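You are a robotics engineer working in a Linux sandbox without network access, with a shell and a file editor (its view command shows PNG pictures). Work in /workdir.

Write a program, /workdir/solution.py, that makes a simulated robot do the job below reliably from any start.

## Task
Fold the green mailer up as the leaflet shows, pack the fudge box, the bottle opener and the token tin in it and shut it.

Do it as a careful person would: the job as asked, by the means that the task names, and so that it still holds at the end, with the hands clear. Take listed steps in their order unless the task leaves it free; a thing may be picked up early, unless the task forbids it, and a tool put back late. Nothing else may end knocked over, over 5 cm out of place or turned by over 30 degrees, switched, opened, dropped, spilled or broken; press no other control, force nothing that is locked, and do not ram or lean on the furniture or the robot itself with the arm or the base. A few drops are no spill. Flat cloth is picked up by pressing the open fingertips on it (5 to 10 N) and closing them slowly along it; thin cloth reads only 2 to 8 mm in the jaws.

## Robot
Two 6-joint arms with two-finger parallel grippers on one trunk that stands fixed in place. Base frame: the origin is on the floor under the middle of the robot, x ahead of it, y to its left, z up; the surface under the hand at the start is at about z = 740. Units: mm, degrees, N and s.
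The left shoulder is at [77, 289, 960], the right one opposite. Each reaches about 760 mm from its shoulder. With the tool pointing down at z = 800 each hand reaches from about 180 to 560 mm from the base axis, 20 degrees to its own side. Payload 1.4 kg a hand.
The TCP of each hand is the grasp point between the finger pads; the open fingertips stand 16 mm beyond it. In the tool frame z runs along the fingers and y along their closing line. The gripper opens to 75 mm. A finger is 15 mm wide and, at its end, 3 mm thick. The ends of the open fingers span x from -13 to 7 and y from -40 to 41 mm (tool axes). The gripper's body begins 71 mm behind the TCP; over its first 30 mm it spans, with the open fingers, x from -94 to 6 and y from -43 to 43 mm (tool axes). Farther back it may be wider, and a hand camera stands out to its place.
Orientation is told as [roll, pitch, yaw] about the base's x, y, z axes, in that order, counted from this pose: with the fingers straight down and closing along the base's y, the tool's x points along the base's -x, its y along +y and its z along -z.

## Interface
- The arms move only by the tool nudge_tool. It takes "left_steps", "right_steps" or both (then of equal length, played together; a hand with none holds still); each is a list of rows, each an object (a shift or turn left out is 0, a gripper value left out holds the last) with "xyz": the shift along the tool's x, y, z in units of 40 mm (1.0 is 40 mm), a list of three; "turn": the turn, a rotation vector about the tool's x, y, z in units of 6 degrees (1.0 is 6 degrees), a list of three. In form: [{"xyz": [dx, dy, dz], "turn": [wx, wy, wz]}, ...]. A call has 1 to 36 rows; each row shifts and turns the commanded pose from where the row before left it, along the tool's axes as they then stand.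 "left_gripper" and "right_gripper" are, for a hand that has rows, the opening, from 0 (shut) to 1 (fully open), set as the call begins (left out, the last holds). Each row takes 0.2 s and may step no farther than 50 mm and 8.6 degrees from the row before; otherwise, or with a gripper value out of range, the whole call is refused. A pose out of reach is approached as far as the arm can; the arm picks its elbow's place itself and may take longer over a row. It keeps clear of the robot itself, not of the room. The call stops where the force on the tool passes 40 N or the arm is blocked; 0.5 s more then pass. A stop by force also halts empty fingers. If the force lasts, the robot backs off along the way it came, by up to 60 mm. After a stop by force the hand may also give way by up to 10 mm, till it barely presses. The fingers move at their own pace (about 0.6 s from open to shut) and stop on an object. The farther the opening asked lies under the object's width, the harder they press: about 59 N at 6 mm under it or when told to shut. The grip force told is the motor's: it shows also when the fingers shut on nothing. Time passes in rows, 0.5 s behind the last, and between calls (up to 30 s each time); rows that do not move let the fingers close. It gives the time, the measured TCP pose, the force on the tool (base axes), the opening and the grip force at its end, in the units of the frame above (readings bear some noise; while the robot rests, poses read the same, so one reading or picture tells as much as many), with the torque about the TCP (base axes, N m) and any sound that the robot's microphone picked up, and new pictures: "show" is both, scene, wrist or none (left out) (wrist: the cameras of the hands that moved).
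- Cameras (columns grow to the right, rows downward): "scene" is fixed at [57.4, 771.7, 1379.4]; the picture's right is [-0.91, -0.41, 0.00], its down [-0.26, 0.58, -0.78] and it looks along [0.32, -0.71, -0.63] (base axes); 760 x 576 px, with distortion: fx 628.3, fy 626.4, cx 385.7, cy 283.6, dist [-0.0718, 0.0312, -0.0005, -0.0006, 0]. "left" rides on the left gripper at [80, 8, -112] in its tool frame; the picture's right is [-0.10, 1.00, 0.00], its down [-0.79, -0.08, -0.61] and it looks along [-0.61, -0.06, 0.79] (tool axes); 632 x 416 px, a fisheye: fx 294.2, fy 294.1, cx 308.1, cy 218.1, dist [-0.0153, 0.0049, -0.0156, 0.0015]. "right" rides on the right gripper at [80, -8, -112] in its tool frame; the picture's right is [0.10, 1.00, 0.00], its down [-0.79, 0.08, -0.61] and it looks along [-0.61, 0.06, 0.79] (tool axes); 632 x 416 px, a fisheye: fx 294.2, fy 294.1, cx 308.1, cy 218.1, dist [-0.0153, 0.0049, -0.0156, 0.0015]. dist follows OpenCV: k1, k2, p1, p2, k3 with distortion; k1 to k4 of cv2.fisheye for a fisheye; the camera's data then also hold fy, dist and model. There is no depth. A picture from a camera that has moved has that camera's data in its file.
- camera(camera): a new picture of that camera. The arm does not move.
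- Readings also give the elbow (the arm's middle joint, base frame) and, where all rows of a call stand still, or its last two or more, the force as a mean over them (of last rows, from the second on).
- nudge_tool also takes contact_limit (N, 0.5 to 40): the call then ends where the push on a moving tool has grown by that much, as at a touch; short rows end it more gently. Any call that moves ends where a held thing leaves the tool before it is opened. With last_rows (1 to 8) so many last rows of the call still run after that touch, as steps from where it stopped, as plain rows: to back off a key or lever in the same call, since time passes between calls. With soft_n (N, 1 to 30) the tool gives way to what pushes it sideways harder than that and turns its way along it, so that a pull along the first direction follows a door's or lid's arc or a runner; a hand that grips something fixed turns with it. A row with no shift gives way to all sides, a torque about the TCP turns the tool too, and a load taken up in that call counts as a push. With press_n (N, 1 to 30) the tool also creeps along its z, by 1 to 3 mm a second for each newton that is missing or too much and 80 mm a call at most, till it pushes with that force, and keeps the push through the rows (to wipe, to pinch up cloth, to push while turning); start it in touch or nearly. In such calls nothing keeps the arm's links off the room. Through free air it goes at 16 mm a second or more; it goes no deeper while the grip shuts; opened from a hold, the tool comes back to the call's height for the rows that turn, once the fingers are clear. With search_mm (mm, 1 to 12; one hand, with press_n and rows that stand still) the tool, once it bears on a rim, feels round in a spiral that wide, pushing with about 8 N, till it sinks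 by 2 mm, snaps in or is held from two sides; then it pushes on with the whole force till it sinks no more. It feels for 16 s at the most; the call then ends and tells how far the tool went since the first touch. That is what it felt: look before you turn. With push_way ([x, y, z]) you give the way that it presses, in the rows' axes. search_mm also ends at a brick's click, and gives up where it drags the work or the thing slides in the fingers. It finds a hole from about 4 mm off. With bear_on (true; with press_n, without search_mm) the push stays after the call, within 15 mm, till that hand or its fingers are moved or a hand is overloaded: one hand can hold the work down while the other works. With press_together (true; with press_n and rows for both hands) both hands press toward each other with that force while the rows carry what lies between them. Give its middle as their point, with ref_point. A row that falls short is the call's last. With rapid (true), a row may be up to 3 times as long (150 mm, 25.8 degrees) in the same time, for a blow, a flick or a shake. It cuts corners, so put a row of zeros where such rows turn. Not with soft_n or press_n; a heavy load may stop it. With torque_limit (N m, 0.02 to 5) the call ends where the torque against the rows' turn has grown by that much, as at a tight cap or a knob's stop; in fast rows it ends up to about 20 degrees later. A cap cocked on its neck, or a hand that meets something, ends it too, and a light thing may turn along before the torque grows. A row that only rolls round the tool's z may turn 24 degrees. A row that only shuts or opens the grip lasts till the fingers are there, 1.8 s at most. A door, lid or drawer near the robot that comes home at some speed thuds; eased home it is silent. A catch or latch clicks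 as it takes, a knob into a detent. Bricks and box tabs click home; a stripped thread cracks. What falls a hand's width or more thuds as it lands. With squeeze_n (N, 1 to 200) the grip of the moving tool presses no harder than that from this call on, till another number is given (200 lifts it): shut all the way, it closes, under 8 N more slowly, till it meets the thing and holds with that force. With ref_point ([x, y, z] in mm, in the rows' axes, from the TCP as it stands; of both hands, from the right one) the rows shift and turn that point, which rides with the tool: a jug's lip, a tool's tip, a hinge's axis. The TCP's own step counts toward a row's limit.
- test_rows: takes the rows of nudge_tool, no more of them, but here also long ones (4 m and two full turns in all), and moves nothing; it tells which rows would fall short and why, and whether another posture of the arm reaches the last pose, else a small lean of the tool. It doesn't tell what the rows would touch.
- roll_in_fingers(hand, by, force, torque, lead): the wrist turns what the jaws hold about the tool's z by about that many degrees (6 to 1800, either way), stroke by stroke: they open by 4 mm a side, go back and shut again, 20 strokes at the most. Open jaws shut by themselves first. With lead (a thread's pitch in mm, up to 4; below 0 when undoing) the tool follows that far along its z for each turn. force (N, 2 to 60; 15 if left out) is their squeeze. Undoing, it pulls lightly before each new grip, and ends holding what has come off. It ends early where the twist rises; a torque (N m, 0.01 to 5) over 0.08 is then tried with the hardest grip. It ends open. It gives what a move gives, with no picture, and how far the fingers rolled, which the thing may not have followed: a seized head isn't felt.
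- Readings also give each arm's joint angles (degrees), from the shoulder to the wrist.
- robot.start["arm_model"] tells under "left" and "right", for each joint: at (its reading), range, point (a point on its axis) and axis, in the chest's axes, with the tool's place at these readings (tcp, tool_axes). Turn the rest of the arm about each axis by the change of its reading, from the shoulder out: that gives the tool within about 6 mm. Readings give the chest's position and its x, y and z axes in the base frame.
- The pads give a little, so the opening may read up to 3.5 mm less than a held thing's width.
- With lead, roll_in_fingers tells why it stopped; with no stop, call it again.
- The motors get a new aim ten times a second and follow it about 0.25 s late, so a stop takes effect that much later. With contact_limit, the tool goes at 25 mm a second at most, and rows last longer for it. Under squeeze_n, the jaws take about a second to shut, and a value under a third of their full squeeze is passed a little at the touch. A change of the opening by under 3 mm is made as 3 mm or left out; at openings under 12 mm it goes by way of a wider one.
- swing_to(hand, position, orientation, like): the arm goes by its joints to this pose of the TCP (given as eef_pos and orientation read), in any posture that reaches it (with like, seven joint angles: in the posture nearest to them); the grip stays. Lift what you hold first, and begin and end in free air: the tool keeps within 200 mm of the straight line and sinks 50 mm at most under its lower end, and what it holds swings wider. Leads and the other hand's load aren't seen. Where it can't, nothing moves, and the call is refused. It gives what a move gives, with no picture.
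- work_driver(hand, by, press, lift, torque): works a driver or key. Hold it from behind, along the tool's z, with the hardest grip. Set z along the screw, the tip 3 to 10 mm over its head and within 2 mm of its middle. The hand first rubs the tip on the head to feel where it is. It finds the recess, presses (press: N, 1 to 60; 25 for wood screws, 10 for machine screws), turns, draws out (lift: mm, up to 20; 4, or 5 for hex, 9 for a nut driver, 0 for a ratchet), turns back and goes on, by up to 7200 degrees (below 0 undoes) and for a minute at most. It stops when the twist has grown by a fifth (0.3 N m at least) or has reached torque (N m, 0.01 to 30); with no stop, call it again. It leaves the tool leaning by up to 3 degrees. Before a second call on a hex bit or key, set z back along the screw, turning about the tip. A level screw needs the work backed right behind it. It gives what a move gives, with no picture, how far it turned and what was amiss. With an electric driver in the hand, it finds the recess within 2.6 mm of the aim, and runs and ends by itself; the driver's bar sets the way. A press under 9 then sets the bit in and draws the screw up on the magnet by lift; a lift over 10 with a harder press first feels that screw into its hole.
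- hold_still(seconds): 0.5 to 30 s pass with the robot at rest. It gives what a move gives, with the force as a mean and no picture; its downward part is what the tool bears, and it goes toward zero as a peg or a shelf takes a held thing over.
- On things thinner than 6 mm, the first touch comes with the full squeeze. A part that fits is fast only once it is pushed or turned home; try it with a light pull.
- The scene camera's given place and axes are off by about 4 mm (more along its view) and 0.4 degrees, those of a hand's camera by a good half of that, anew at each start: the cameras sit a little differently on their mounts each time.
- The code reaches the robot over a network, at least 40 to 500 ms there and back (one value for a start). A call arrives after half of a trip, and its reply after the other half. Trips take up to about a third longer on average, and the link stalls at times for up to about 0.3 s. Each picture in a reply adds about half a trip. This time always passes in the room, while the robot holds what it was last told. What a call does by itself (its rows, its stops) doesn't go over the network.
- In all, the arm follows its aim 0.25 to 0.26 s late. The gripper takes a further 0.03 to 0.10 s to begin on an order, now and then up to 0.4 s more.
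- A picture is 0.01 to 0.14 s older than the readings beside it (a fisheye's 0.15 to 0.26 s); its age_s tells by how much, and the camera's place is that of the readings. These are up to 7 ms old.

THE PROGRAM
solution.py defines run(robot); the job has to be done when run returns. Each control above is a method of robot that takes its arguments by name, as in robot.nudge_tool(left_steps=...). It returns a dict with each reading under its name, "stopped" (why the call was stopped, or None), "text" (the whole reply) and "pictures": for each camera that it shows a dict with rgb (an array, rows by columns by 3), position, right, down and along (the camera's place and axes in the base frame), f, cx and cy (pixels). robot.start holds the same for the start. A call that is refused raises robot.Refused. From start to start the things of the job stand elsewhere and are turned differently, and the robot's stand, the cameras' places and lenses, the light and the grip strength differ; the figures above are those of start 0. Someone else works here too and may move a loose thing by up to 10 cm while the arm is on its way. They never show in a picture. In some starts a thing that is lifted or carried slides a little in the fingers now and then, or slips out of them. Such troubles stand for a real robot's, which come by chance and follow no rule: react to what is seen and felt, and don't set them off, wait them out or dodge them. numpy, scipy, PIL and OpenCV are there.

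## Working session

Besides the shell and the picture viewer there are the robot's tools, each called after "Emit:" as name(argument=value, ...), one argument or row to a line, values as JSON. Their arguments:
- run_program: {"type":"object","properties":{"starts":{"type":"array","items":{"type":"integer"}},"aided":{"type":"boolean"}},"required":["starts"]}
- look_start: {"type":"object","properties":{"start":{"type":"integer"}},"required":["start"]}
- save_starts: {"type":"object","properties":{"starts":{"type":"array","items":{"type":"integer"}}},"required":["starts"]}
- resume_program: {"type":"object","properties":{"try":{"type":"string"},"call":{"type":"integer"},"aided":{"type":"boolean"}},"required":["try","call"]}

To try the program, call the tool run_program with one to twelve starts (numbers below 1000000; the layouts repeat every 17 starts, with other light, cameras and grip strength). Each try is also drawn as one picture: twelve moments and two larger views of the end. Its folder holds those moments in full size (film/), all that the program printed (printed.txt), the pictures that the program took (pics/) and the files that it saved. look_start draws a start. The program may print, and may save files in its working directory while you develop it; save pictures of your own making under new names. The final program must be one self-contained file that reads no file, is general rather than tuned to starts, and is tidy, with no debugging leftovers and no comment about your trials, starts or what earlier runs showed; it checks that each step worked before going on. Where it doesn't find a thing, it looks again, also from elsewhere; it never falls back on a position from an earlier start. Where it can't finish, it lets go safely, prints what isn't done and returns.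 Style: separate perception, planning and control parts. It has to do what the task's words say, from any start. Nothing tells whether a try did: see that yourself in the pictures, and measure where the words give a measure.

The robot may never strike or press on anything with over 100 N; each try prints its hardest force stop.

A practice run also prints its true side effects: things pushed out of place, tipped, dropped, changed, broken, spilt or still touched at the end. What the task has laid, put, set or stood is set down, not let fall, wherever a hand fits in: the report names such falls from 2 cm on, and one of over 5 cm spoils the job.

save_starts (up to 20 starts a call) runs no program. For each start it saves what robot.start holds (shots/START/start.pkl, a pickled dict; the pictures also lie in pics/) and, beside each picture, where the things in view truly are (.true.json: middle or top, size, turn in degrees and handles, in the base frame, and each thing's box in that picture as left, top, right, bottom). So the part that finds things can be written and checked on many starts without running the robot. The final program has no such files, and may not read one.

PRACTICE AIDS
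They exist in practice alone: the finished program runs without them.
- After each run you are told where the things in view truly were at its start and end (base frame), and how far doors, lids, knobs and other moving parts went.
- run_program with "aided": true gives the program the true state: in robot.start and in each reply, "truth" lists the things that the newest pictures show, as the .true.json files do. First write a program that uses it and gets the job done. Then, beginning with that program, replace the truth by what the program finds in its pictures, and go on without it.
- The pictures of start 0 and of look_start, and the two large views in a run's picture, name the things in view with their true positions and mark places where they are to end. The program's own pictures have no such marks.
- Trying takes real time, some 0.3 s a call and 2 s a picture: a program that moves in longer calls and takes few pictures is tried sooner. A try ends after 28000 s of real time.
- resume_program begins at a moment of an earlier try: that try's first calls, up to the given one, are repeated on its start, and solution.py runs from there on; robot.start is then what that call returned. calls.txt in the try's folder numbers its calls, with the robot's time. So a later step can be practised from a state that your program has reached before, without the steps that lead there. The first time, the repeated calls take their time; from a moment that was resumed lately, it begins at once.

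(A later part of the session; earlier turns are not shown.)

```bash
cd /workdir; sed -n 1,300p src/g_job.py
```

```text
# ======================================================================
# Control: the steps of the job
# ======================================================================

UP = np.array([0.0, 0, 1])
TABLE_FRICTION = 0.55
PIN = 18


def wall_force(angle, lever=52, width=190):
    """The push that holds a crease at this angle."""
    return 2.26 * width * np.radians(0.45 * angle + 5.5) / lever


def on_tuck(lid, tuck, lever, height):
    return on_panel("tuck", {"back": 89, "lid": lid, "tuck": tuck}, [0, 236.7 + lever, height])


def drag_spots(box, target, edge):
    """A spot on the flat card for each hand: far apart, on the table and in reach all the way."""
    grid = np.mgrid[-210:211:15, -105:271:15].reshape(2, -1).T
    ring = 14 * np.array([[1, 0], [0, 1], [-1, 0], [0, -1]])
    spots = np.array([p for p in grid if on_blank(p + ring).all()])
    tracks = np.array([apply(b, np.column_stack([spots, 0 * spots[:, 0]]))[:, :2] for b in blend(box, target, np.linspace(0, 1, 5))])
    on_base = (np.abs(spots) < [110, 70]).all(1)
    worth = []
    for side in (1, -1):
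        far = np.linalg.norm(tracks - [60, 300 * side], axis=-1).max(0)
        worth.append(-2 * np.maximum(0, far - 500) - 60 * on_base - 1000 * (tracks[..., 0].min(0) < max(edge + 30, 305)))
    apart = np.minimum((tracks[:, :, None, 1] - tracks[:, None, :, 1]).min(0), 300)
    left, right = np.unravel_index((apart + worth[0][:, None] + worth[1] - 0.01 * np.abs(spots).sum(1)).argmax(), apart.shape)
    return spots[left], spots[right]


class Job:
    def __init__(self, rig):
        self.rig = rig
        self.box = None
        self.angles = {}

    def arm_at(self, side):
        """The arm on the robot's left (-1) or right (1)."""
        return self.rig.left if side == LEFT else self.rig.right

    def lift(self, *arms, by=60):
        """Straight up; the fingers part first, so that nothing clings to them."""
        self.rig.move({arm: shift(0, 0, by) @ arm.goal for arm in arms}, grips={arm: max(arm.width, 14) for arm in arms}, wait=3)

    def park(self, *arms):
        self.rig.travel({arm: hand([300, 380 if arm is self.rig.left else -380, 950]) for arm in arms})

    def come_down(self, poses, height=70, **options):
        """From above along the fingers, and slowly for the last bit."""
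        self.rig.move({arm: [shift(*p[:3, 2] * z / p[2, 2]) @ p for z in (height, 15)] for arm, p in poses.items()},
                      speed=180, rest=2, **options)
        self.rig.move({arm: shift(0, 0, 2) @ p for arm, p in poses.items()}, speed=40)

    def slide(self, spots, target, press=9):
        """Press a fingertip of each hand on the card, {arm: (spot, yaw)}, and carry it to the target pose."""
        boxes = blend(self.box, target, np.linspace(0, 1, 9))
        ways = {}
        for arm, (spot, yaw) in spots.items():
            track = np.array([apply(b, [*spot, BOARD]) for b in boxes])
            ways[arm] = hand(track, yaw, arm.easy_lean(track) + [0, 12 if arm is self.rig.left else -20])
        self.come_down({arm: way[0] for arm, way in ways.items()}, 110, grips={arm: 0 for arm in ways})
        self.rig.press({arm: -press * UP for arm in ways})
        self.rig.move({arm: way[1:] for arm, way in ways.items()}, speed=70, rest=2,
                      push={arm: press * (TABLE_FRICTION * unit(np.diff(way[:, :3, 3], axis=0)) - UP) for arm, way in ways.items()})
        for arm in ways: note("slid", arm, Bench(np.eye(4)))
        self.rig.move({arm: shift(0, 0, 6) @ arm.pose for arm in ways}, speed=40)
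        self.lift(*ways, by=110)
        self.box = target

    def turn_sideways(self):
        self.edge = 325
        target = flat_pose(425, 0, 0)
        for _ in range(5):
            off = gap(target, self.box)
            if np.linalg.norm(off[:2]) < 15 and abs(off[5]) < 5:
                return
            stage = blend(self.box, target, min(1, 65 / abs(off[5])))
            left, right = drag_spots(self.box, stage, self.edge)
            log(left, right)
            self.slide({self.rig.left: (left, -30), self.rig.right: (right, 30)}, stage)
            self.locate()

    def pinch_up(self, arm, bench, edge, out, span, yaw, lean, squeeze=8, tilts=(26, 38)):
        """Raise a flat flap a little: one pad takes its edge, the other stands on the card behind its crease."""
        rig = self.rig
        edge, out = np.array([*edge, 0.0]), np.array([*out, 0.0])
        axis, heel = np.cross(out, UP), edge - span * out + BOARD * UP

        def stance(width, tilt, back=0):
            return bench.place(turn_about(heel, tilt * axis) @ hand(heel + (width / 2 - back) * out, yaw, lean))

        above = stance(75, -2, (75 - span) * 0.4)
        rig.move({arm: [shift(0, 0, z) @ above for z in (60, 12)]}, grips={arm: 75}, rest=2, squeeze_n=squeeze)
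        rig.settle(arm)
        rig.move({arm: above}, speed=30, rest=0)
        rig.press({arm: -5 * UP}, 0.3)
        note("landed", arm, bench)
        rig.grip({arm: span})
        note("gathered", arm, bench)
        heel += ((bench.tip(arm) - heel) @ out - span / 2) * out
        rig.move({arm: stance(span, -2)}, push={arm: -6 * UP}, rest=0)
        rig.press({arm: bench.wrench(-18 * UP, -8 * out)}, 0.6)
        on_heel = bench.wrench(-18 * UP - 3 * out, -span / 2 * out)
        for top in tilts:
            rig.grip({arm: span - 6})
            note("shut", arm, bench)
            rig.move({arm: [stance(span, t) for t in np.linspace(0, top, 4)[1:]]}, push={arm: on_heel}, speed=150)
            note("tilted", arm, bench)
            if top < tilts[-1]:
                rig.move({arm: [stance(75, top), stance(75, top / 2), stance(75, 0)]}, grips={arm: 75}, speed=100,
                         push={arm: bench.wrench(-18 * UP, -25 * out)})
                note("again", arm, bench)
                rig.move({arm: stance(span, 0)}, push={arm: bench.wrench(-18 * UP, -25 * out)}, rest=0)
        rig.grip({arm: 75}, squeeze_n=200)
        rig.move({arm: shift(*bench.vector(25 * out + 60 * UP)) @ arm.goal}, speed=100)
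        note("pinched", arm, bench)

    def sweep(self, worker, poses, forces, holder, stand, speed=60, rest=1):
        """One hand pushes along poses while the other pins the base against that push."""
        forces = np.zeros((len(poses), 3)) + forces
        self.rig.move({worker: poses, holder: [stand] * len(poses)}, speed=speed, rest=rest,
                             push={worker: forces, holder: forces * [-1, -1, 0] - PIN * UP})

    def drive(self, worker, poses, forces, holder, stand, bench, stride=2, gain=0.15):
        """Sweep in short stretches, and push harder or softer by how far the hand lags after each."""
        extra = aside = 0
        for first in range(0, len(poses), stride):
            part = slice(first, first + stride)
            ways = unit(forces[part])
            self.sweep(worker, poses[part], forces[part] + extra * ways + aside * bench.vector([1, 0, 0]), holder, stand, 70)
            note(f"drive {extra:.1f} {aside:.1f}", worker, bench)
            lag = gap(worker.goal, worker.pose)[:3]
            extra = np.clip(extra + gain * lag @ ways[-1], -2, 9)
            aside = np.clip(aside + 0.1 * lag @ bench.vector([1, 0, 0]), -3, 3)

    def push_wall(self, name, angles, bench, worker, grip, holder, stand, along=0, rest=3):
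        """Push a long wall through these angles, near its top."""
        def tip(angle):
            return on_panel(name, {name: angle}, [along, np.sign(PANELS[name][1][1]) * 111, -3.2])

        forces = [wall_force(a) * unit(tip(a + 1) - tip(a - 1)) if a > before else np.zeros(3)
                  for a, before in zip(angles, [2 * angles[0] - angles[1], *angles])]
        self.sweep(worker, bench.hand([tip(a) for a in angles], *grip), bench.vector(forces), holder, stand, 70, rest)
        note("pushed", worker, bench)

    def flatten(self, name, bench, worker, grips, holder, stand, along=0):
        """Press a long wall that leans far in almost flat, so that it springs back to upright."""
        def tip(angle):
            return on_panel(name, {name: angle}, [along, np.sign(PANELS[name][1][1]) * 112, -2])

        angles = np.array([148, 154, 160, 160, 160, 160])
        forces = [(wall_force(a) + 0.3 * (a - 138)) * unit(tip(a + 1) - tip(a - 1)) for a in angles]
        self.drive(worker, bench.hand([tip(a) for a in angles], *grips), bench.vector(forces), holder, stand, bench, 1, 0.4)

    def dwell(self, seconds=5):
        """A crease that is held for some seconds springs back less."""
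        self.rig.take(self.rig.robot.hold_still(seconds=seconds))
        note("held")

    def sideways_bench(self):
        """With +x toward the robot; also the arms by the front wall and by the lid."""
        near = -np.sign(self.box[0, 0])
        return Bench(self.box, near), self.arm_at(-near), self.arm_at(near)

    def loosen_ends(self):
        bench, by_front, by_lid = self.sideways_bench()
        self.rig.move({by_lid: bench.hand([0, 260, 110], 180, (15, 10))})
        self.pinch_up(by_front, bench, (30, -121.8), (0, -1), 67, 180, (22, 0))
        self.rig.move({by_front: bench.hand([30, -110, 110], 180, (15, -30))})
        self.locate()
        need("front wall", 8)
        self.pinch_up(by_lid, self.sideways_bench()[0], (0, 294.4), (0, 1), 65, 180, (22, 0))
        self.locate()
        need("tuck flap", 8)

    def fold_back(self):
        bench, holder, worker = self.sideways_bench()
        grip, stand = (180, (8, 52)), bench.hand([12, -32, 2], 180, (12, -52))
        self.come_down({worker: bench.hand([0, 307, 3], *grip), holder: stand}, 70, grips={worker: 0, holder: 0})
        self.rig.press({holder: -PIN * UP})
        self.sweep(worker, bench.hand([[0, 307, 5], [0, 282, 5]], *grip), bench.vector([0, -1, 0]), holder, stand, 40, 2)
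        note("under", worker, bench)
        tips = [on_panel("tuck", {"back": 42 * t, "lid": 18 * t, "tuck": 15 + 10 * t}, [0, 294.4, -3.2])
                - 14 * unit([0, 0.7, 1]) for t in np.linspace(0.15, 1, 7)]
        self.sweep(worker, bench.hand(tips, *grip), 0, holder, stand, 80)
        note("raised", worker, bench)
        tips = [on_panel("lid", {"back": b, "lid": l}, [0, y, -3.2]) for b, l, y in ((52, 18, 215), (60, 14, 170), (68, 8, 130))]
        self.sweep(worker, bench.hand(tips, *grip), bench.vector([[0, -1, 0.5], [0, -2.5, 0.5], [0, -4, 1]]), holder, stand, 80)
        note("slid", worker, bench)
        self.push_wall("back", np.linspace(75, 140, 6), bench, worker, grip, holder, stand, rest=0)
        self.flatten("back", bench, worker, (180, (8, 40)), holder, stand)
        self.push_wall("back", [140, 120, 100, 85, 70], bench, worker, grip, holder, stand, rest=0)
        self.rig.move({worker: bench.hand([0, 130, 50], *grip), holder: shift(*bench.vector([0, -100, 70])) @ holder.goal},
                      grips={holder: 14}, wait=3)
        self.angles.update(back=90, lid=-10, tuck=18)
        self.locate()

    def fold_front(self):
        bench, worker, stop = self.sideways_bench()
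        stand = bench.hand([30, 65, 0], 180, (10, 45))
        # wall angle, lean of the hand, the fingertips' y and z, force along y and z
        way = np.array([[19, 16, -136, 5, 0, 0], [19, 16, -120, 5, 4, 0], [27, 13, -118, 11, 6, 0],
                        [36, 10, -115, 17, 6, 0], [48, 6, -108, 25, 6, 0], [60, 3, -98, 32, 6, -0.5],
                        [75, 0, -83, 39, 6, -1], [90, 0, -67, 44, 6, -1.5], [105, 0, -49, 48, 7, -2],
                        [118, 10, -35, 47, 7.5, -3], [130, 20, -27, 42, 7.5, -5], [141, 28, -20, 35, 7.5, -7]])
        poses = bench.hand(np.column_stack([30 + 0 * way[:, 0], way[:, 2:4]]), 180, np.column_stack([15 + 0 * way[:, 0], -way[:, 1]]))
        forces = bench.vector(np.column_stack([0 * way[:, 0], way[:, 4:]]))
        self.come_down({worker: poses[0], stop: stand}, 45, grips={worker: 0, stop: 0})
        self.rig.press({stop: -PIN * UP})
        self.drive(worker, poses[1:], forces[1:], stop, stand, bench)
        self.flatten("front", bench, worker, (180, (15, -28)), stop, stand, 30)
        self.push_wall("front", [140, 120, 100, 85, 70], bench, worker, (180, (15, -25)), stop, stand, 30, 0)
        self.rig.move({worker: bench.hand([30, -130, 110], 180, (15, -20)), stop: shift(*bench.vector([0, 90, 70])) @ stop.goal}, wait=2)
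        self.angles.update(front=92)
        self.locate()

    def turn_square(self):
        bench, other, arm = self.sideways_bench()
        hold = bench.hand([45, -63, 42], 180, (6, -5))
        self.rig.move({arm: [bench.hand([40, 200, 275], 180, (15, 45)), bench.hand([55, -50, 270], 180, (20, 35)),
                             bench.hand([50, -63, 170], 180, (12, 0)), shift(0, 0, 60) @ hold],
                       other: [bench.hand([0, -330, 150], 180, (10, -10))] * 4}, speed=220)
        self.rig.move({arm: [shift(0, 0, 40) @ hold, hold]}, grips={arm: 45}, speed=120, rest=2)
        self.rig.grip({arm: 0})
        note("gripped", arm, bench)
        target = flat_pose(400, 0, -90)
        box, self.box = self.box, target
        self.rig.move({arm: blend(box, target, np.linspace(0, 1, 7)) @ inv(box) @ hold}, speed=120, rest=2)
        self.rig.grip({arm: 40})
        self.lift(arm)
        self.locate()

    def pin_base(self, side):
        """The other arm pins the base at its far end, while the arm on this side works."""
        holder = self.arm_at(-side)
        stand = Bench(self.box, -side).hand([48, -22, 2], 90, (13, -16))
        self.rig.move({holder: shift(0, 0, 110) @ stand}, grips={holder: 0}, speed=200, rest=0)
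        self.come_down({holder: stand}, 50)
        self.rig.press({holder: -PIN * UP})
        return holder, stand

    def fold_ears(self, side):
        bench, worker = Bench(self.box, side), self.arm_at(side)
        self.rig.move({worker: bench.hand([200, -10, 110], 35, (30, -10))}, grips={worker: 0})
        holder, stand = self.pin_base(side)
        # ear angle, the hand's yaw and lean
        for wall, way, grips in (("back", 1, [[-58, 50, 33, 0], [0, 45, 33, -3], [45, 30, 27, -28], [90, 22, 20, -38], [135, 22, 20, -38]]),
                                 ("front", -1, [[-58, 20, 25, -15], [90, 20, 22, -5], [135, 20, 27, 0]])):
            ear, grips = (wall + " ear", 1), np.array(grips)

            def tip(angle, lever=40):
                return on_panel(ear, {wall: 88, ear: angle}, [95 + lever, way * 75, -6])

            def pose(angle, lever=40):
                yaw, *lean = [np.interp(angle, grips[:, 0], column) for column in grips.T[1:]]
                return bench.hand(tip(angle, lever), yaw, lean)

            start = pose(-58, 47)
            self.sweep(worker, [shift(*bench.vector(v)) @ start for v in ([75, -35 * way, 45], [45, 0, 15], [0, 0, 0])], 0, holder, stand, 140, 0)
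            angles = np.linspace(-35, 135, 11)
            forces = [bench.vector(wall_force(a + 25, 40, 36) * unit((tip(a + 1) - tip(a - 1)) * [1, 1, 0])) for a in angles]
            self.sweep(worker, [pose(a) for a in angles[:6]], forces[:6], holder, stand, 80, 0)
            note(wall + " ear 50", worker, bench)
            self.sweep(worker, [pose(a) for a in angles[6:]], forces[6:], holder, stand, 80, 2)
            note(wall + " ear over", worker, bench)
            self.dwell(3)
            back = [pose(a) for a in (110, 80, 45)]
            self.sweep(worker, back + [shift(*bench.vector([55, -25 * way, 45])) @ back[-1]], 0, holder, stand, 130, 0)
            note("let go", worker, bench)
        self.lift(holder, by=110)
        self.locate()

    def raise_side(self, side):
        rig, worker, holder = self.rig, self.arm_at(side), self.arm_at(-side)
        outer, top, inner = (("outer", 1), ("top", 1), ("inner", 1))
        bench, far, lean = Bench(self.box, side), Bench(self.box, -side), (48, -8)
        hold = hand([35, -60, 44], 180, (8, 0))
        rig.move({holder: [far.place(shift(0, 0, z) @ hold) for z in (70, 40, 0)],
                  worker: bench.hand([[255, -15, z] for z in (110, 60, 25)], 90, lean)}, grips={holder: 45, worker: 0}, rest=2)
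        rig.grip({holder: 0})
        in_hand = inv(holder.pose) @ self.box
        rig.move({holder: far.place(turn_about([98, 0, 0], [0, 8, 0]) @ hold)}, push={holder: 1.0 * UP}, speed=60)
        note("tipped", holder, far)
        rig.move({worker: bench.hand([[245, -15, 9], [216, -15, 9]], 90, lean)}, speed=60)
        note("under", worker, bench)
        rig.move({holder: far.place(hold)}, speed=60)
        self.box = laid_flat(holder.pose @ in_hand)
        bench = Bench(self.box, side)
        rig.grip({holder: 30})
        log(self.box[:2, 3], yaw_of(self.box))
        note("down", holder, far)
        self.lift(holder, by=40)
        holder, stand = self.pin_base(side)
        tips = [on_panel(inner, {outer: 45 * t, top: 17 * t, inner: 15 * t}, [228.7, -15, -3.2])
```

```bash
cd /workdir; sed -n 300,580p src/g_job.py
```

```text
        tips = [on_panel(inner, {outer: 45 * t, top: 17 * t, inner: 15 * t}, [228.7, -15, -3.2])
                - 13 * unit([0.6, 0, 1]) for t in np.linspace(0.25, 1, 5)]
        self.sweep(worker, bench.hand(tips + [[125, -15, 75]], 90, lean), bench.vector([-1, 0, 0.5]), holder, stand, 70)
        note("raised", worker, bench)
        self.held = stand

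    def roll_side(self, side):
        rig, worker, holder, stand, bench = self.rig, self.arm_at(side), self.arm_at(-side), self.held, Bench(self.box, side)

        def straddle(width, tilt, height, out=0):
            toe = np.array([100.5 + out, -20, height])
            return bench.place(turn_about(toe, [0, tilt, 0]) @ hand(toe - [width / 2, 0, 0], 90, (0, -16)))

        rig.grip({worker: 47})
        self.sweep(worker, [straddle(47, 48, 53, 8)], bench.vector([-2, 0, 0]), holder, stand, 80)
        note("upright", worker, bench)
        self.sweep(worker, [straddle(47, 32, 53, 2), straddle(47, 18, 54)], bench.vector([-1, 0, -1.5]), holder, stand, 80, 2)
        note("rolled", worker, bench)
        push = np.array([-1, 0, -2.0])
        for tilt, height in ((12, 52), (5, 44), (0, 33)):
            push[0] += 0.25 * (gap(worker.goal, worker.pose)[:3] @ bench.vector([1, 0, 0]))
            self.sweep(worker, [straddle(47, tilt, height)], bench.vector(push), holder, stand, 60, 2)
            note(f"down {push[0]:.1f}", worker, bench)
            push += [-0.7, 0, -0.7]
        rig.move({worker: straddle(28, -3, 16)}, push={worker: bench.vector([-2, 0, -4])}, speed=40, grips={worker: 28}, rest=1)
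        note("near", worker, bench)
        rig.move({worker: straddle(11, 0, 20)}, push={worker: bench.vector([-1, 0, 0])}, speed=30, grips={worker: 0}, rest=3)
        note("shut", worker, bench)
        rig.move({worker: straddle(11, -5, 18)}, push={worker: -8 * UP}, speed=30, grips={worker: 0}, squeeze_n=16)
        note("tilt", worker, bench)
        rig.move({worker: straddle(11, -3, 9)}, push={worker: -18 * UP}, speed=15)
        note("dragged", worker, bench)
        rig.move({worker: straddle(11, 0, 18)}, grips={worker: 45}, rest=3)
        note("open", worker, bench)
        rig.grip({worker: 0}, squeeze_n=9)
        note("felt", worker, bench)
        rig.grip({worker: 45}, squeeze_n=200)
        rig.move({worker: straddle(11, 5, 85)})
        note("up", worker, bench)
        self.come_down({worker: bench.hand([92, -15, 65], 50, (14, -16))}, 22, grips={worker: 0})
        rig.press({worker: -20 * UP})
        note("pressed", worker, bench)
        self.lift(worker, holder, by=100)
        self.angles.update(back=87.5, front=87.5)
        self.locate()

    def hover(self, arm, pose, height=70):
        self.rig.travel({arm: shift(0, 0, height) @ pose}, grips={arm: 75})

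    def take_up(self, arm, item, grip):
        """Close the fingers on the item; False if they hold nothing."""
        rig, pick = self.rig, item.pose @ grip
        rig.move({arm: shift(0, 0, 24) @ pick}, grips={arm: min(75, item.grip_width + 28)}, rest=2)
        rig.settle(arm)
        rig.move({arm: pick}, speed=45, rest=2)
        note("at item", arm, Bench(item.pose))
        rig.grip({arm: 0}, squeeze_n=30)
        rig.grip({arm: 0})
        note("gripped", arm, Bench(item.pose))
        if abs(arm.width - item.grip_width) < 6:
            return True
        self.set_free(arm, 75)
        return False

    def set_free(self, arm, width):
        self.rig.move({arm: [arm.goal @ shift(0, 0, -z) for z in (30, 75)]}, grips={arm: width}, wait=3, squeeze_n=200)

    def drag_item(self, arm, item, spot):
        """Pull an item that lies too far off for a grip, with the fingertips on its top."""
        track = np.linspace([*item.pose[:2, 3], TABLE_Z + item.height], [*spot, TABLE_Z + item.height], 5)
        way = hand(track, arm.bearing(track[0]), arm.easy_lean(track))
        way = shift(0, 0, 3) @ way @ shift(-5, 0, 0)
        self.rig.travel({arm: shift(0, 0, 50) @ way[0]}, grips={arm: 0})
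        self.rig.move({arm: shift(0, 0, 14) @ way[0]}, rest=2)
        self.rig.settle(arm)
        self.rig.move({arm: way[0]}, speed=40)
        self.rig.press({arm: -6 * UP}, 0.3)
        note("on item", arm, Bench(item.pose))
        self.rig.move({arm: way[1:]}, push={arm: 6 * (TABLE_FRICTION * unit(track[-1] - track[0]) - UP)}, speed=80)
        item.pose = shift(*(arm.pose - way[0])[:2, 3], 0) @ item.pose
        self.lift(arm, by=70)

    def move_aside(self, arm, item, keep_out):
        """Bring an item to a free spot within easy reach."""
        others = np.vstack([i.footprint() for i in self.items if i is not item] + [footprint(self.box, self.angles)])
        spot = free_spot(item, arm, self.table, keep_out, others)
        targets = np.array([flat_pose(*spot, yaw_of(item.pose) + turn) for turn in (0, 45, -45, 90, -90)])
        plan = plan_carry(arm, item, item.grips(np.arange(-32, 33, 8)), targets, panel_edges(self.box, self.angles))
        log("aside", item.name, spot, plan is not None)
        if plan is None:
            return self.drag_item(arm, item, spot)
        grip, target = plan
        self.hover(arm, item.pose @ grip, 50)
        if self.take_up(arm, item, grip):
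            self.rig.move({arm: shift(0, 0, 42) @ arm.goal})
            self.rig.travel({arm: shift(0, 0, 42) @ target @ grip}, speed=150)
            self.rig.move({arm: shift(0, 0, 12) @ target @ grip}, rest=0)
            self.rig.move({arm: shift(0, 0, -1) @ target @ grip}, speed=40, rest=2)
            item.pose = target
            self.set_free(arm, item.grip_width + 20)

    def put_in(self, arm, item, grip, slot):
        """Carry the item over the wall and set it down on the floor of the box."""
        rig = self.rig
        if not self.take_up(arm, item, grip):
            return
        grip = inv(item.pose) @ arm.pose
        tilt = turn_about(slot[:3, 3], [item.tilt, 0, 0])
        place = shift(0, 0, abs(np.sin(np.radians(item.tilt))) * item.grip_width / 2) @ tilt @ slot @ grip
        above = tilt @ shift(0, 0, 82) @ inv(tilt) @ place
        beside = shift(item.side * 175 - above[0, 3], -25 - above[1, 3], 0) @ above
        rig.move({arm: shift(0, 0, 42) @ arm.goal}, rest=0)
        rig.travel({arm: self.box @ beside}, speed=150)
        rig.move({arm: self.box @ above}, rest=2)
        note("above", arm, Bench(self.box))
        rig.settle(arm)
        rig.move({arm: self.box @ blend(place, above, 0.27)}, speed=70, rest=2)
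        rig.settle(arm)
        note("in", arm, Bench(self.box))
        rig.move({arm: self.box @ shift(0, 0, -1) @ place}, speed=40, rest=2)
        note("down", arm, Bench(self.box))
        item.pose = self.box @ slot
        rig.move({arm: self.box @ above}, grips={arm: arm.width + 7}, wait=3, speed=90, squeeze_n=200)
        rig.move({arm: self.box @ shift(item.side * 70, -15, 30) @ beside}, speed=200)

    def pack(self, number):
        item = self.items[number]
        arm = self.arm_at(item.side)
        slots = np.array([frame(rot([0, 0, turn]), (item.slot[0] * self.items[-1].side, item.slot[1], BOARD)) for turn in item.turns])
        self.park(*self.rig.arms)
        for _ in range(8):
            self.find_item(arm, item)
            local = apply(inv(self.box), item.pose[:3, 3])
            log(item.name, "at", local, yaw_of(inv(self.box) @ item.pose))
            if (np.abs(local[:2]) < [85, 54]).all():
                return
            plan = plan_carry(arm, item, item.grips([0]), self.box @ slots, panel_edges(self.box, self.angles), -item.side * self.box[:3, 0])
            if plan is None:
                self.move_aside(arm, item, footprint(self.box, self.angles, 70))
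            else:
                self.hover(arm, item.pose @ plan[0])
                self.put_in(arm, item, plan[0], inv(self.box) @ plan[1])
        raise Trouble(f"the {item.name} is not in the mailer")

    def steer(self, ways, forces, bench, grips, gain=0.12):
        """Follow poses one by one, {arm: poses}; the expected forces are trimmed by how far each hand lags."""
        trim = {arm: np.zeros(3) for arm in ways}
        for i in range(max(len(way) for way in ways.values())):
            self.rig.move({arm: way[i] for arm, way in ways.items()}, push={arm: forces[arm][i] + trim[arm] for arm in ways},
                          speed=70, grips=grips)
            for arm in ways:
                trim[arm] = np.clip(trim[arm] + gain * gap(arm.goal, arm.pose)[:3], -3, 3)
                note(f"steer {np.round(trim[arm] @ bench.frame[:3, :3], 1)}", arm, bench)

    def crease_lid(self):
        """Press the lid down once, so that it will stay half shut when the wings are in."""
        rig, arm, bench = self.rig, self.arm_at(RIGHT), Bench(self.box)

        def pose(lid, along, lean):
            return bench.hand(on_panel("tuck" if along > 115 else "lid", {"back": 89, "lid": lid, "tuck": 15}, [25, 122 + along, -4]), 22, lean)

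        stages = [(-10, 160, (50, -3)), (12, 152, (42, 0)), (35, 118, (32, 0)), (55, 100, (22, -5)), (72, 92, (15, -10)), (88, 90, (15, -10))]
        start = shift(*bench.vector([0, 14, 0])) @ pose(*stages[0])
        rig.travel({arm: shift(*bench.vector([110, -10, 25])) @ start}, grips={arm: 0})
        rig.move({arm: [shift(*bench.vector([30, 0, 25])) @ start, start]})
        for stage in stages:
            rig.move({arm: pose(*stage)}, push={arm: -max(0, stage[0] / 25) * UP}, speed=80)
            note("creasing", arm, bench)
        self.dwell()
        rig.move({arm: bench.hand([25, -31, 150], 22, (20, -10))}, speed=60)
        rig.move({arm: bench.hand([140, -40, 190], 60, (25, -25))})
        self.angles.update(lid=50)
        self.locate()

    def fold_wings(self):
        rig, wing = self.rig, ("wing", 1)
        benches = {self.arm_at(side): Bench(self.box, side) for side in (LEFT, RIGHT)}
        leans = {rig.left: 36, rig.right: 32}

        def hold(arm, lid, angle):
            on_wing = inv(panel_poses({"back": 90})[wing]) @ hand([122, 59, 136], 180, (leans[arm], 0))
            return benches[arm].place(panel_poses({"back": 89, "lid": lid, wing: angle})[wing] @ on_wing)

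        def go(stages, down=0, **options):
            rig.move({arm: [hold(arm, *stage) for stage in stages] for arm in benches}, push={arm: -down * UP for arm in benches}, **options)
            for arm, b in benches.items(): note("wing", arm, b)

        rig.travel({arm: hold(arm, 48, 0) @ shift(15, 0, -70) for arm in benches}, grips={arm: 70 for arm in benches})
        go([(48, 0)], speed=80, rest=2)
        rig.grip({arm: 0 for arm in benches})
        self.box = flat_pose(430, 0, -90)
        benches = {self.arm_at(side): Bench(self.box, side) for side in (LEFT, RIGHT)}
        go([(40, 0)], 1, speed=60)
        go([(13, 0)], 3, speed=100)
        go([(13, a) for a in np.linspace(0, 50, 4)], 3, speed=120)
        go([(13, a) for a in np.linspace(50, 95, 4)], 3, speed=120, rest=2)
        go([(25, 95)], 2, speed=100)
        go([(39, 93)], 1, speed=100, rest=2)
        self.angles.update({"lid": 38, "tuck": 4, ("wing", 1): 88, ("wing", -1): 88})
        rig.move({arm: arm.goal @ shift(0, 0, -30) for arm in benches}, grips={arm: 16 for arm in benches}, wait=3, speed=60)
        for arm, b in benches.items(): note("let go", arm, b)
        rig.move({arm: [shift(*b.vector([40, 0, 0])) @ arm.goal, b.hand([185, -50, 150], 90, (20, -45))] for arm, b in benches.items()})
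        self.locate()

    def push_tuck(self, hold, width, stages):
        """Push through stages of (two numbers for the pose, force back, force down); the other hand backs the box."""
        worker, stop, bench = self.arm_at(LEFT), self.arm_at(RIGHT), Bench(self.box)
        forces = np.array([[0, back, -down] for *_, back, down in stages])
        self.steer({worker: [hold(*stage[:2]) for stage in stages], stop: [stop.goal] * len(stages)},
                   {worker: bench.vector(forces), stop: bench.vector(forces * [0, -1, 0])}, bench, {worker: width})

    def tuck_in(self):
        """First a finger's side bends the tuck by its edge, then the open fingers lead it behind the front wall."""
        rig, worker, stop, bench = self.rig, self.arm_at(LEFT), self.arm_at(RIGHT), Bench(self.box)

        def by_tip(lid, tuck):
            return bench.hand(on_tuck(lid, tuck, 42, -3), 0, (-27, -15))

        def by_edge(lid, tuck):
            lean = np.interp(lid + tuck, [70, 110, 150], [18, 5, -9])
            return bench.hand(on_tuck(lid, tuck, 58, 1.3), 0, (-27, lean)) @ shift(0, -8.5, 19)

        def astride(lid, tuck):
            lean = np.interp(lid + tuck, [140, 170], [40, 30])
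            return bench.hand(on_tuck(lid, tuck, 42, -1), 0, (-18, -lean)) @ shift(0, 24, 0)

        def on_lid(lid, lean):
            return bench.hand(on_panel("lid", {"back": 89, "lid": lid}, [0, 197, -1]), 0, (-18, -lean)) @ shift(0, -29, 0)

        stand, aside = bench.hand([-10, 65, 42], 192, (48, 14)), bench.hand([165, 75, 70], 170, (45, -5))
        rig.travel({stop: aside, worker: shift(*bench.vector([-70, -10, 30])) @ by_tip(30, 4)}, grips={stop: 0, worker: 0}, rest=0)
        rig.move({stop: [shift(*bench.vector([x, 12, 0])) @ stand for x in (90, 0)],
                  worker: [shift(0, 0, z) @ by_tip(30, 4) for z in (25, 10)]}, rest=0)
        rig.move({stop: stand, worker: by_tip(32, 4)}, speed=40)
        rig.move({worker: [by_tip(lid, 10) for lid in (40, 49)]}, push={worker: -1.0 * UP}, speed=60, rest=2)
        note("lid down", worker, bench)
        rig.move({worker: [shift(*bench.vector([0, -45, 35])) @ worker.goal, shift(*bench.vector([0, -35, 15])) @ by_edge(49, 5)]})
        self.locate()
        bench, lid, tuck = Bench(self.box), self.angles["lid"], self.angles["tuck"]
        rig.move({worker: shift(*bench.vector([0, -12, 8])) @ by_edge(lid, tuck)}, rest=2)
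        rig.settle(worker)
        rig.move({worker: by_edge(lid, tuck)}, speed=40)
        note("at edge", worker, bench)
        self.push_tuck(by_edge, 0, [(lid, tuck + 9, 6, 4), (48, 30, 7, 3.5), (48, 44, 7, 3), (48, 58, 7, 2.8), (48, 72, 7, 2.6),
                                 (48, 84, 7, 2.5), (47, 95, 6.5, 2.5)])
        self.dwell()
        rig.move({worker: [by_edge(48, a) for a in (85, 70, 55)] + [shift(*bench.vector([0, -25, 8])) @ by_edge(48, 50)],
                  stop: [stand] * 4}, speed=80)
        note("released", worker, bench)
        rig.move({worker: shift(*bench.vector([0, -75, 5])) @ astride(45, 15)}, rest=0)
        rig.move({worker: astride(45, 15)}, grips={worker: 48}, rest=2)
        self.locate()
        bench, lid, tuck = Bench(self.box), self.angles["lid"], self.angles["tuck"]
        rig.move({worker: astride(lid, tuck - 16), stop: bench.hand([-10, 65, 42], 192, (48, 14))}, rest=2)
        rig.settle(worker)
        rig.move({worker: astride(lid, tuck)}, speed=40)
        note("at face", worker, bench)
        self.push_tuck(astride, 48, [(lid + 1, tuck + 12, 3.3, 2.6), (50, 82, 4, 2.6), (51, 94, 4.5, 2.6), (53, 105, 5, 2.6),
                                 (57, 110, 4.5, 3), (63, 110, 4, 3.4), (67, 109, 3.5, 3.8)])
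        self.push_tuck(on_lid, 58, [(70, 22, 0, 4), (73, 12, 0, 4), (78, 4, 0, 5), (84, -2, 0, 6), (90, -5, 0, 8)])
        rig.move({worker: [shift(0, 0, z) @ worker.goal for z in (10, 50, 110)],
                  stop: [stop.goal, shift(*bench.vector([0, 12, 0])) @ stop.goal, aside]}, speed=100)
        self.angles.update(lid=88, tuck=92)
        self.locate()

    def shut_lid(self):
        rig, worker, bench = self.rig, self.arm_at(LEFT), Bench(self.box)
        grip = 0, (-12, -4)
        rig.move({worker: bench.hand([0, -32, 110], *grip)}, grips={worker: 0})
        for z, force in ((85, 2), (72, 5), (64, 9)):
            rig.move({worker: bench.hand([0, -32, z], *grip)}, push={worker: -force * UP}, speed=40)
            note("shutting", worker, bench)
        self.dwell()
        self.lift(worker, by=100)
        self.dwell()
        self.locate()

    STEPS = ["turn_sideways", "loosen_ends", "fold_back", "fold_front", "turn_square", "fold_ears 1", "fold_ears -1", "raise_side 1", "roll_side 1", "raise_side -1", "roll_side -1",
             "pack 0", "pack 1", "pack 2", "crease_lid", "fold_wings", "tuck_in", "shut_lid"]
```

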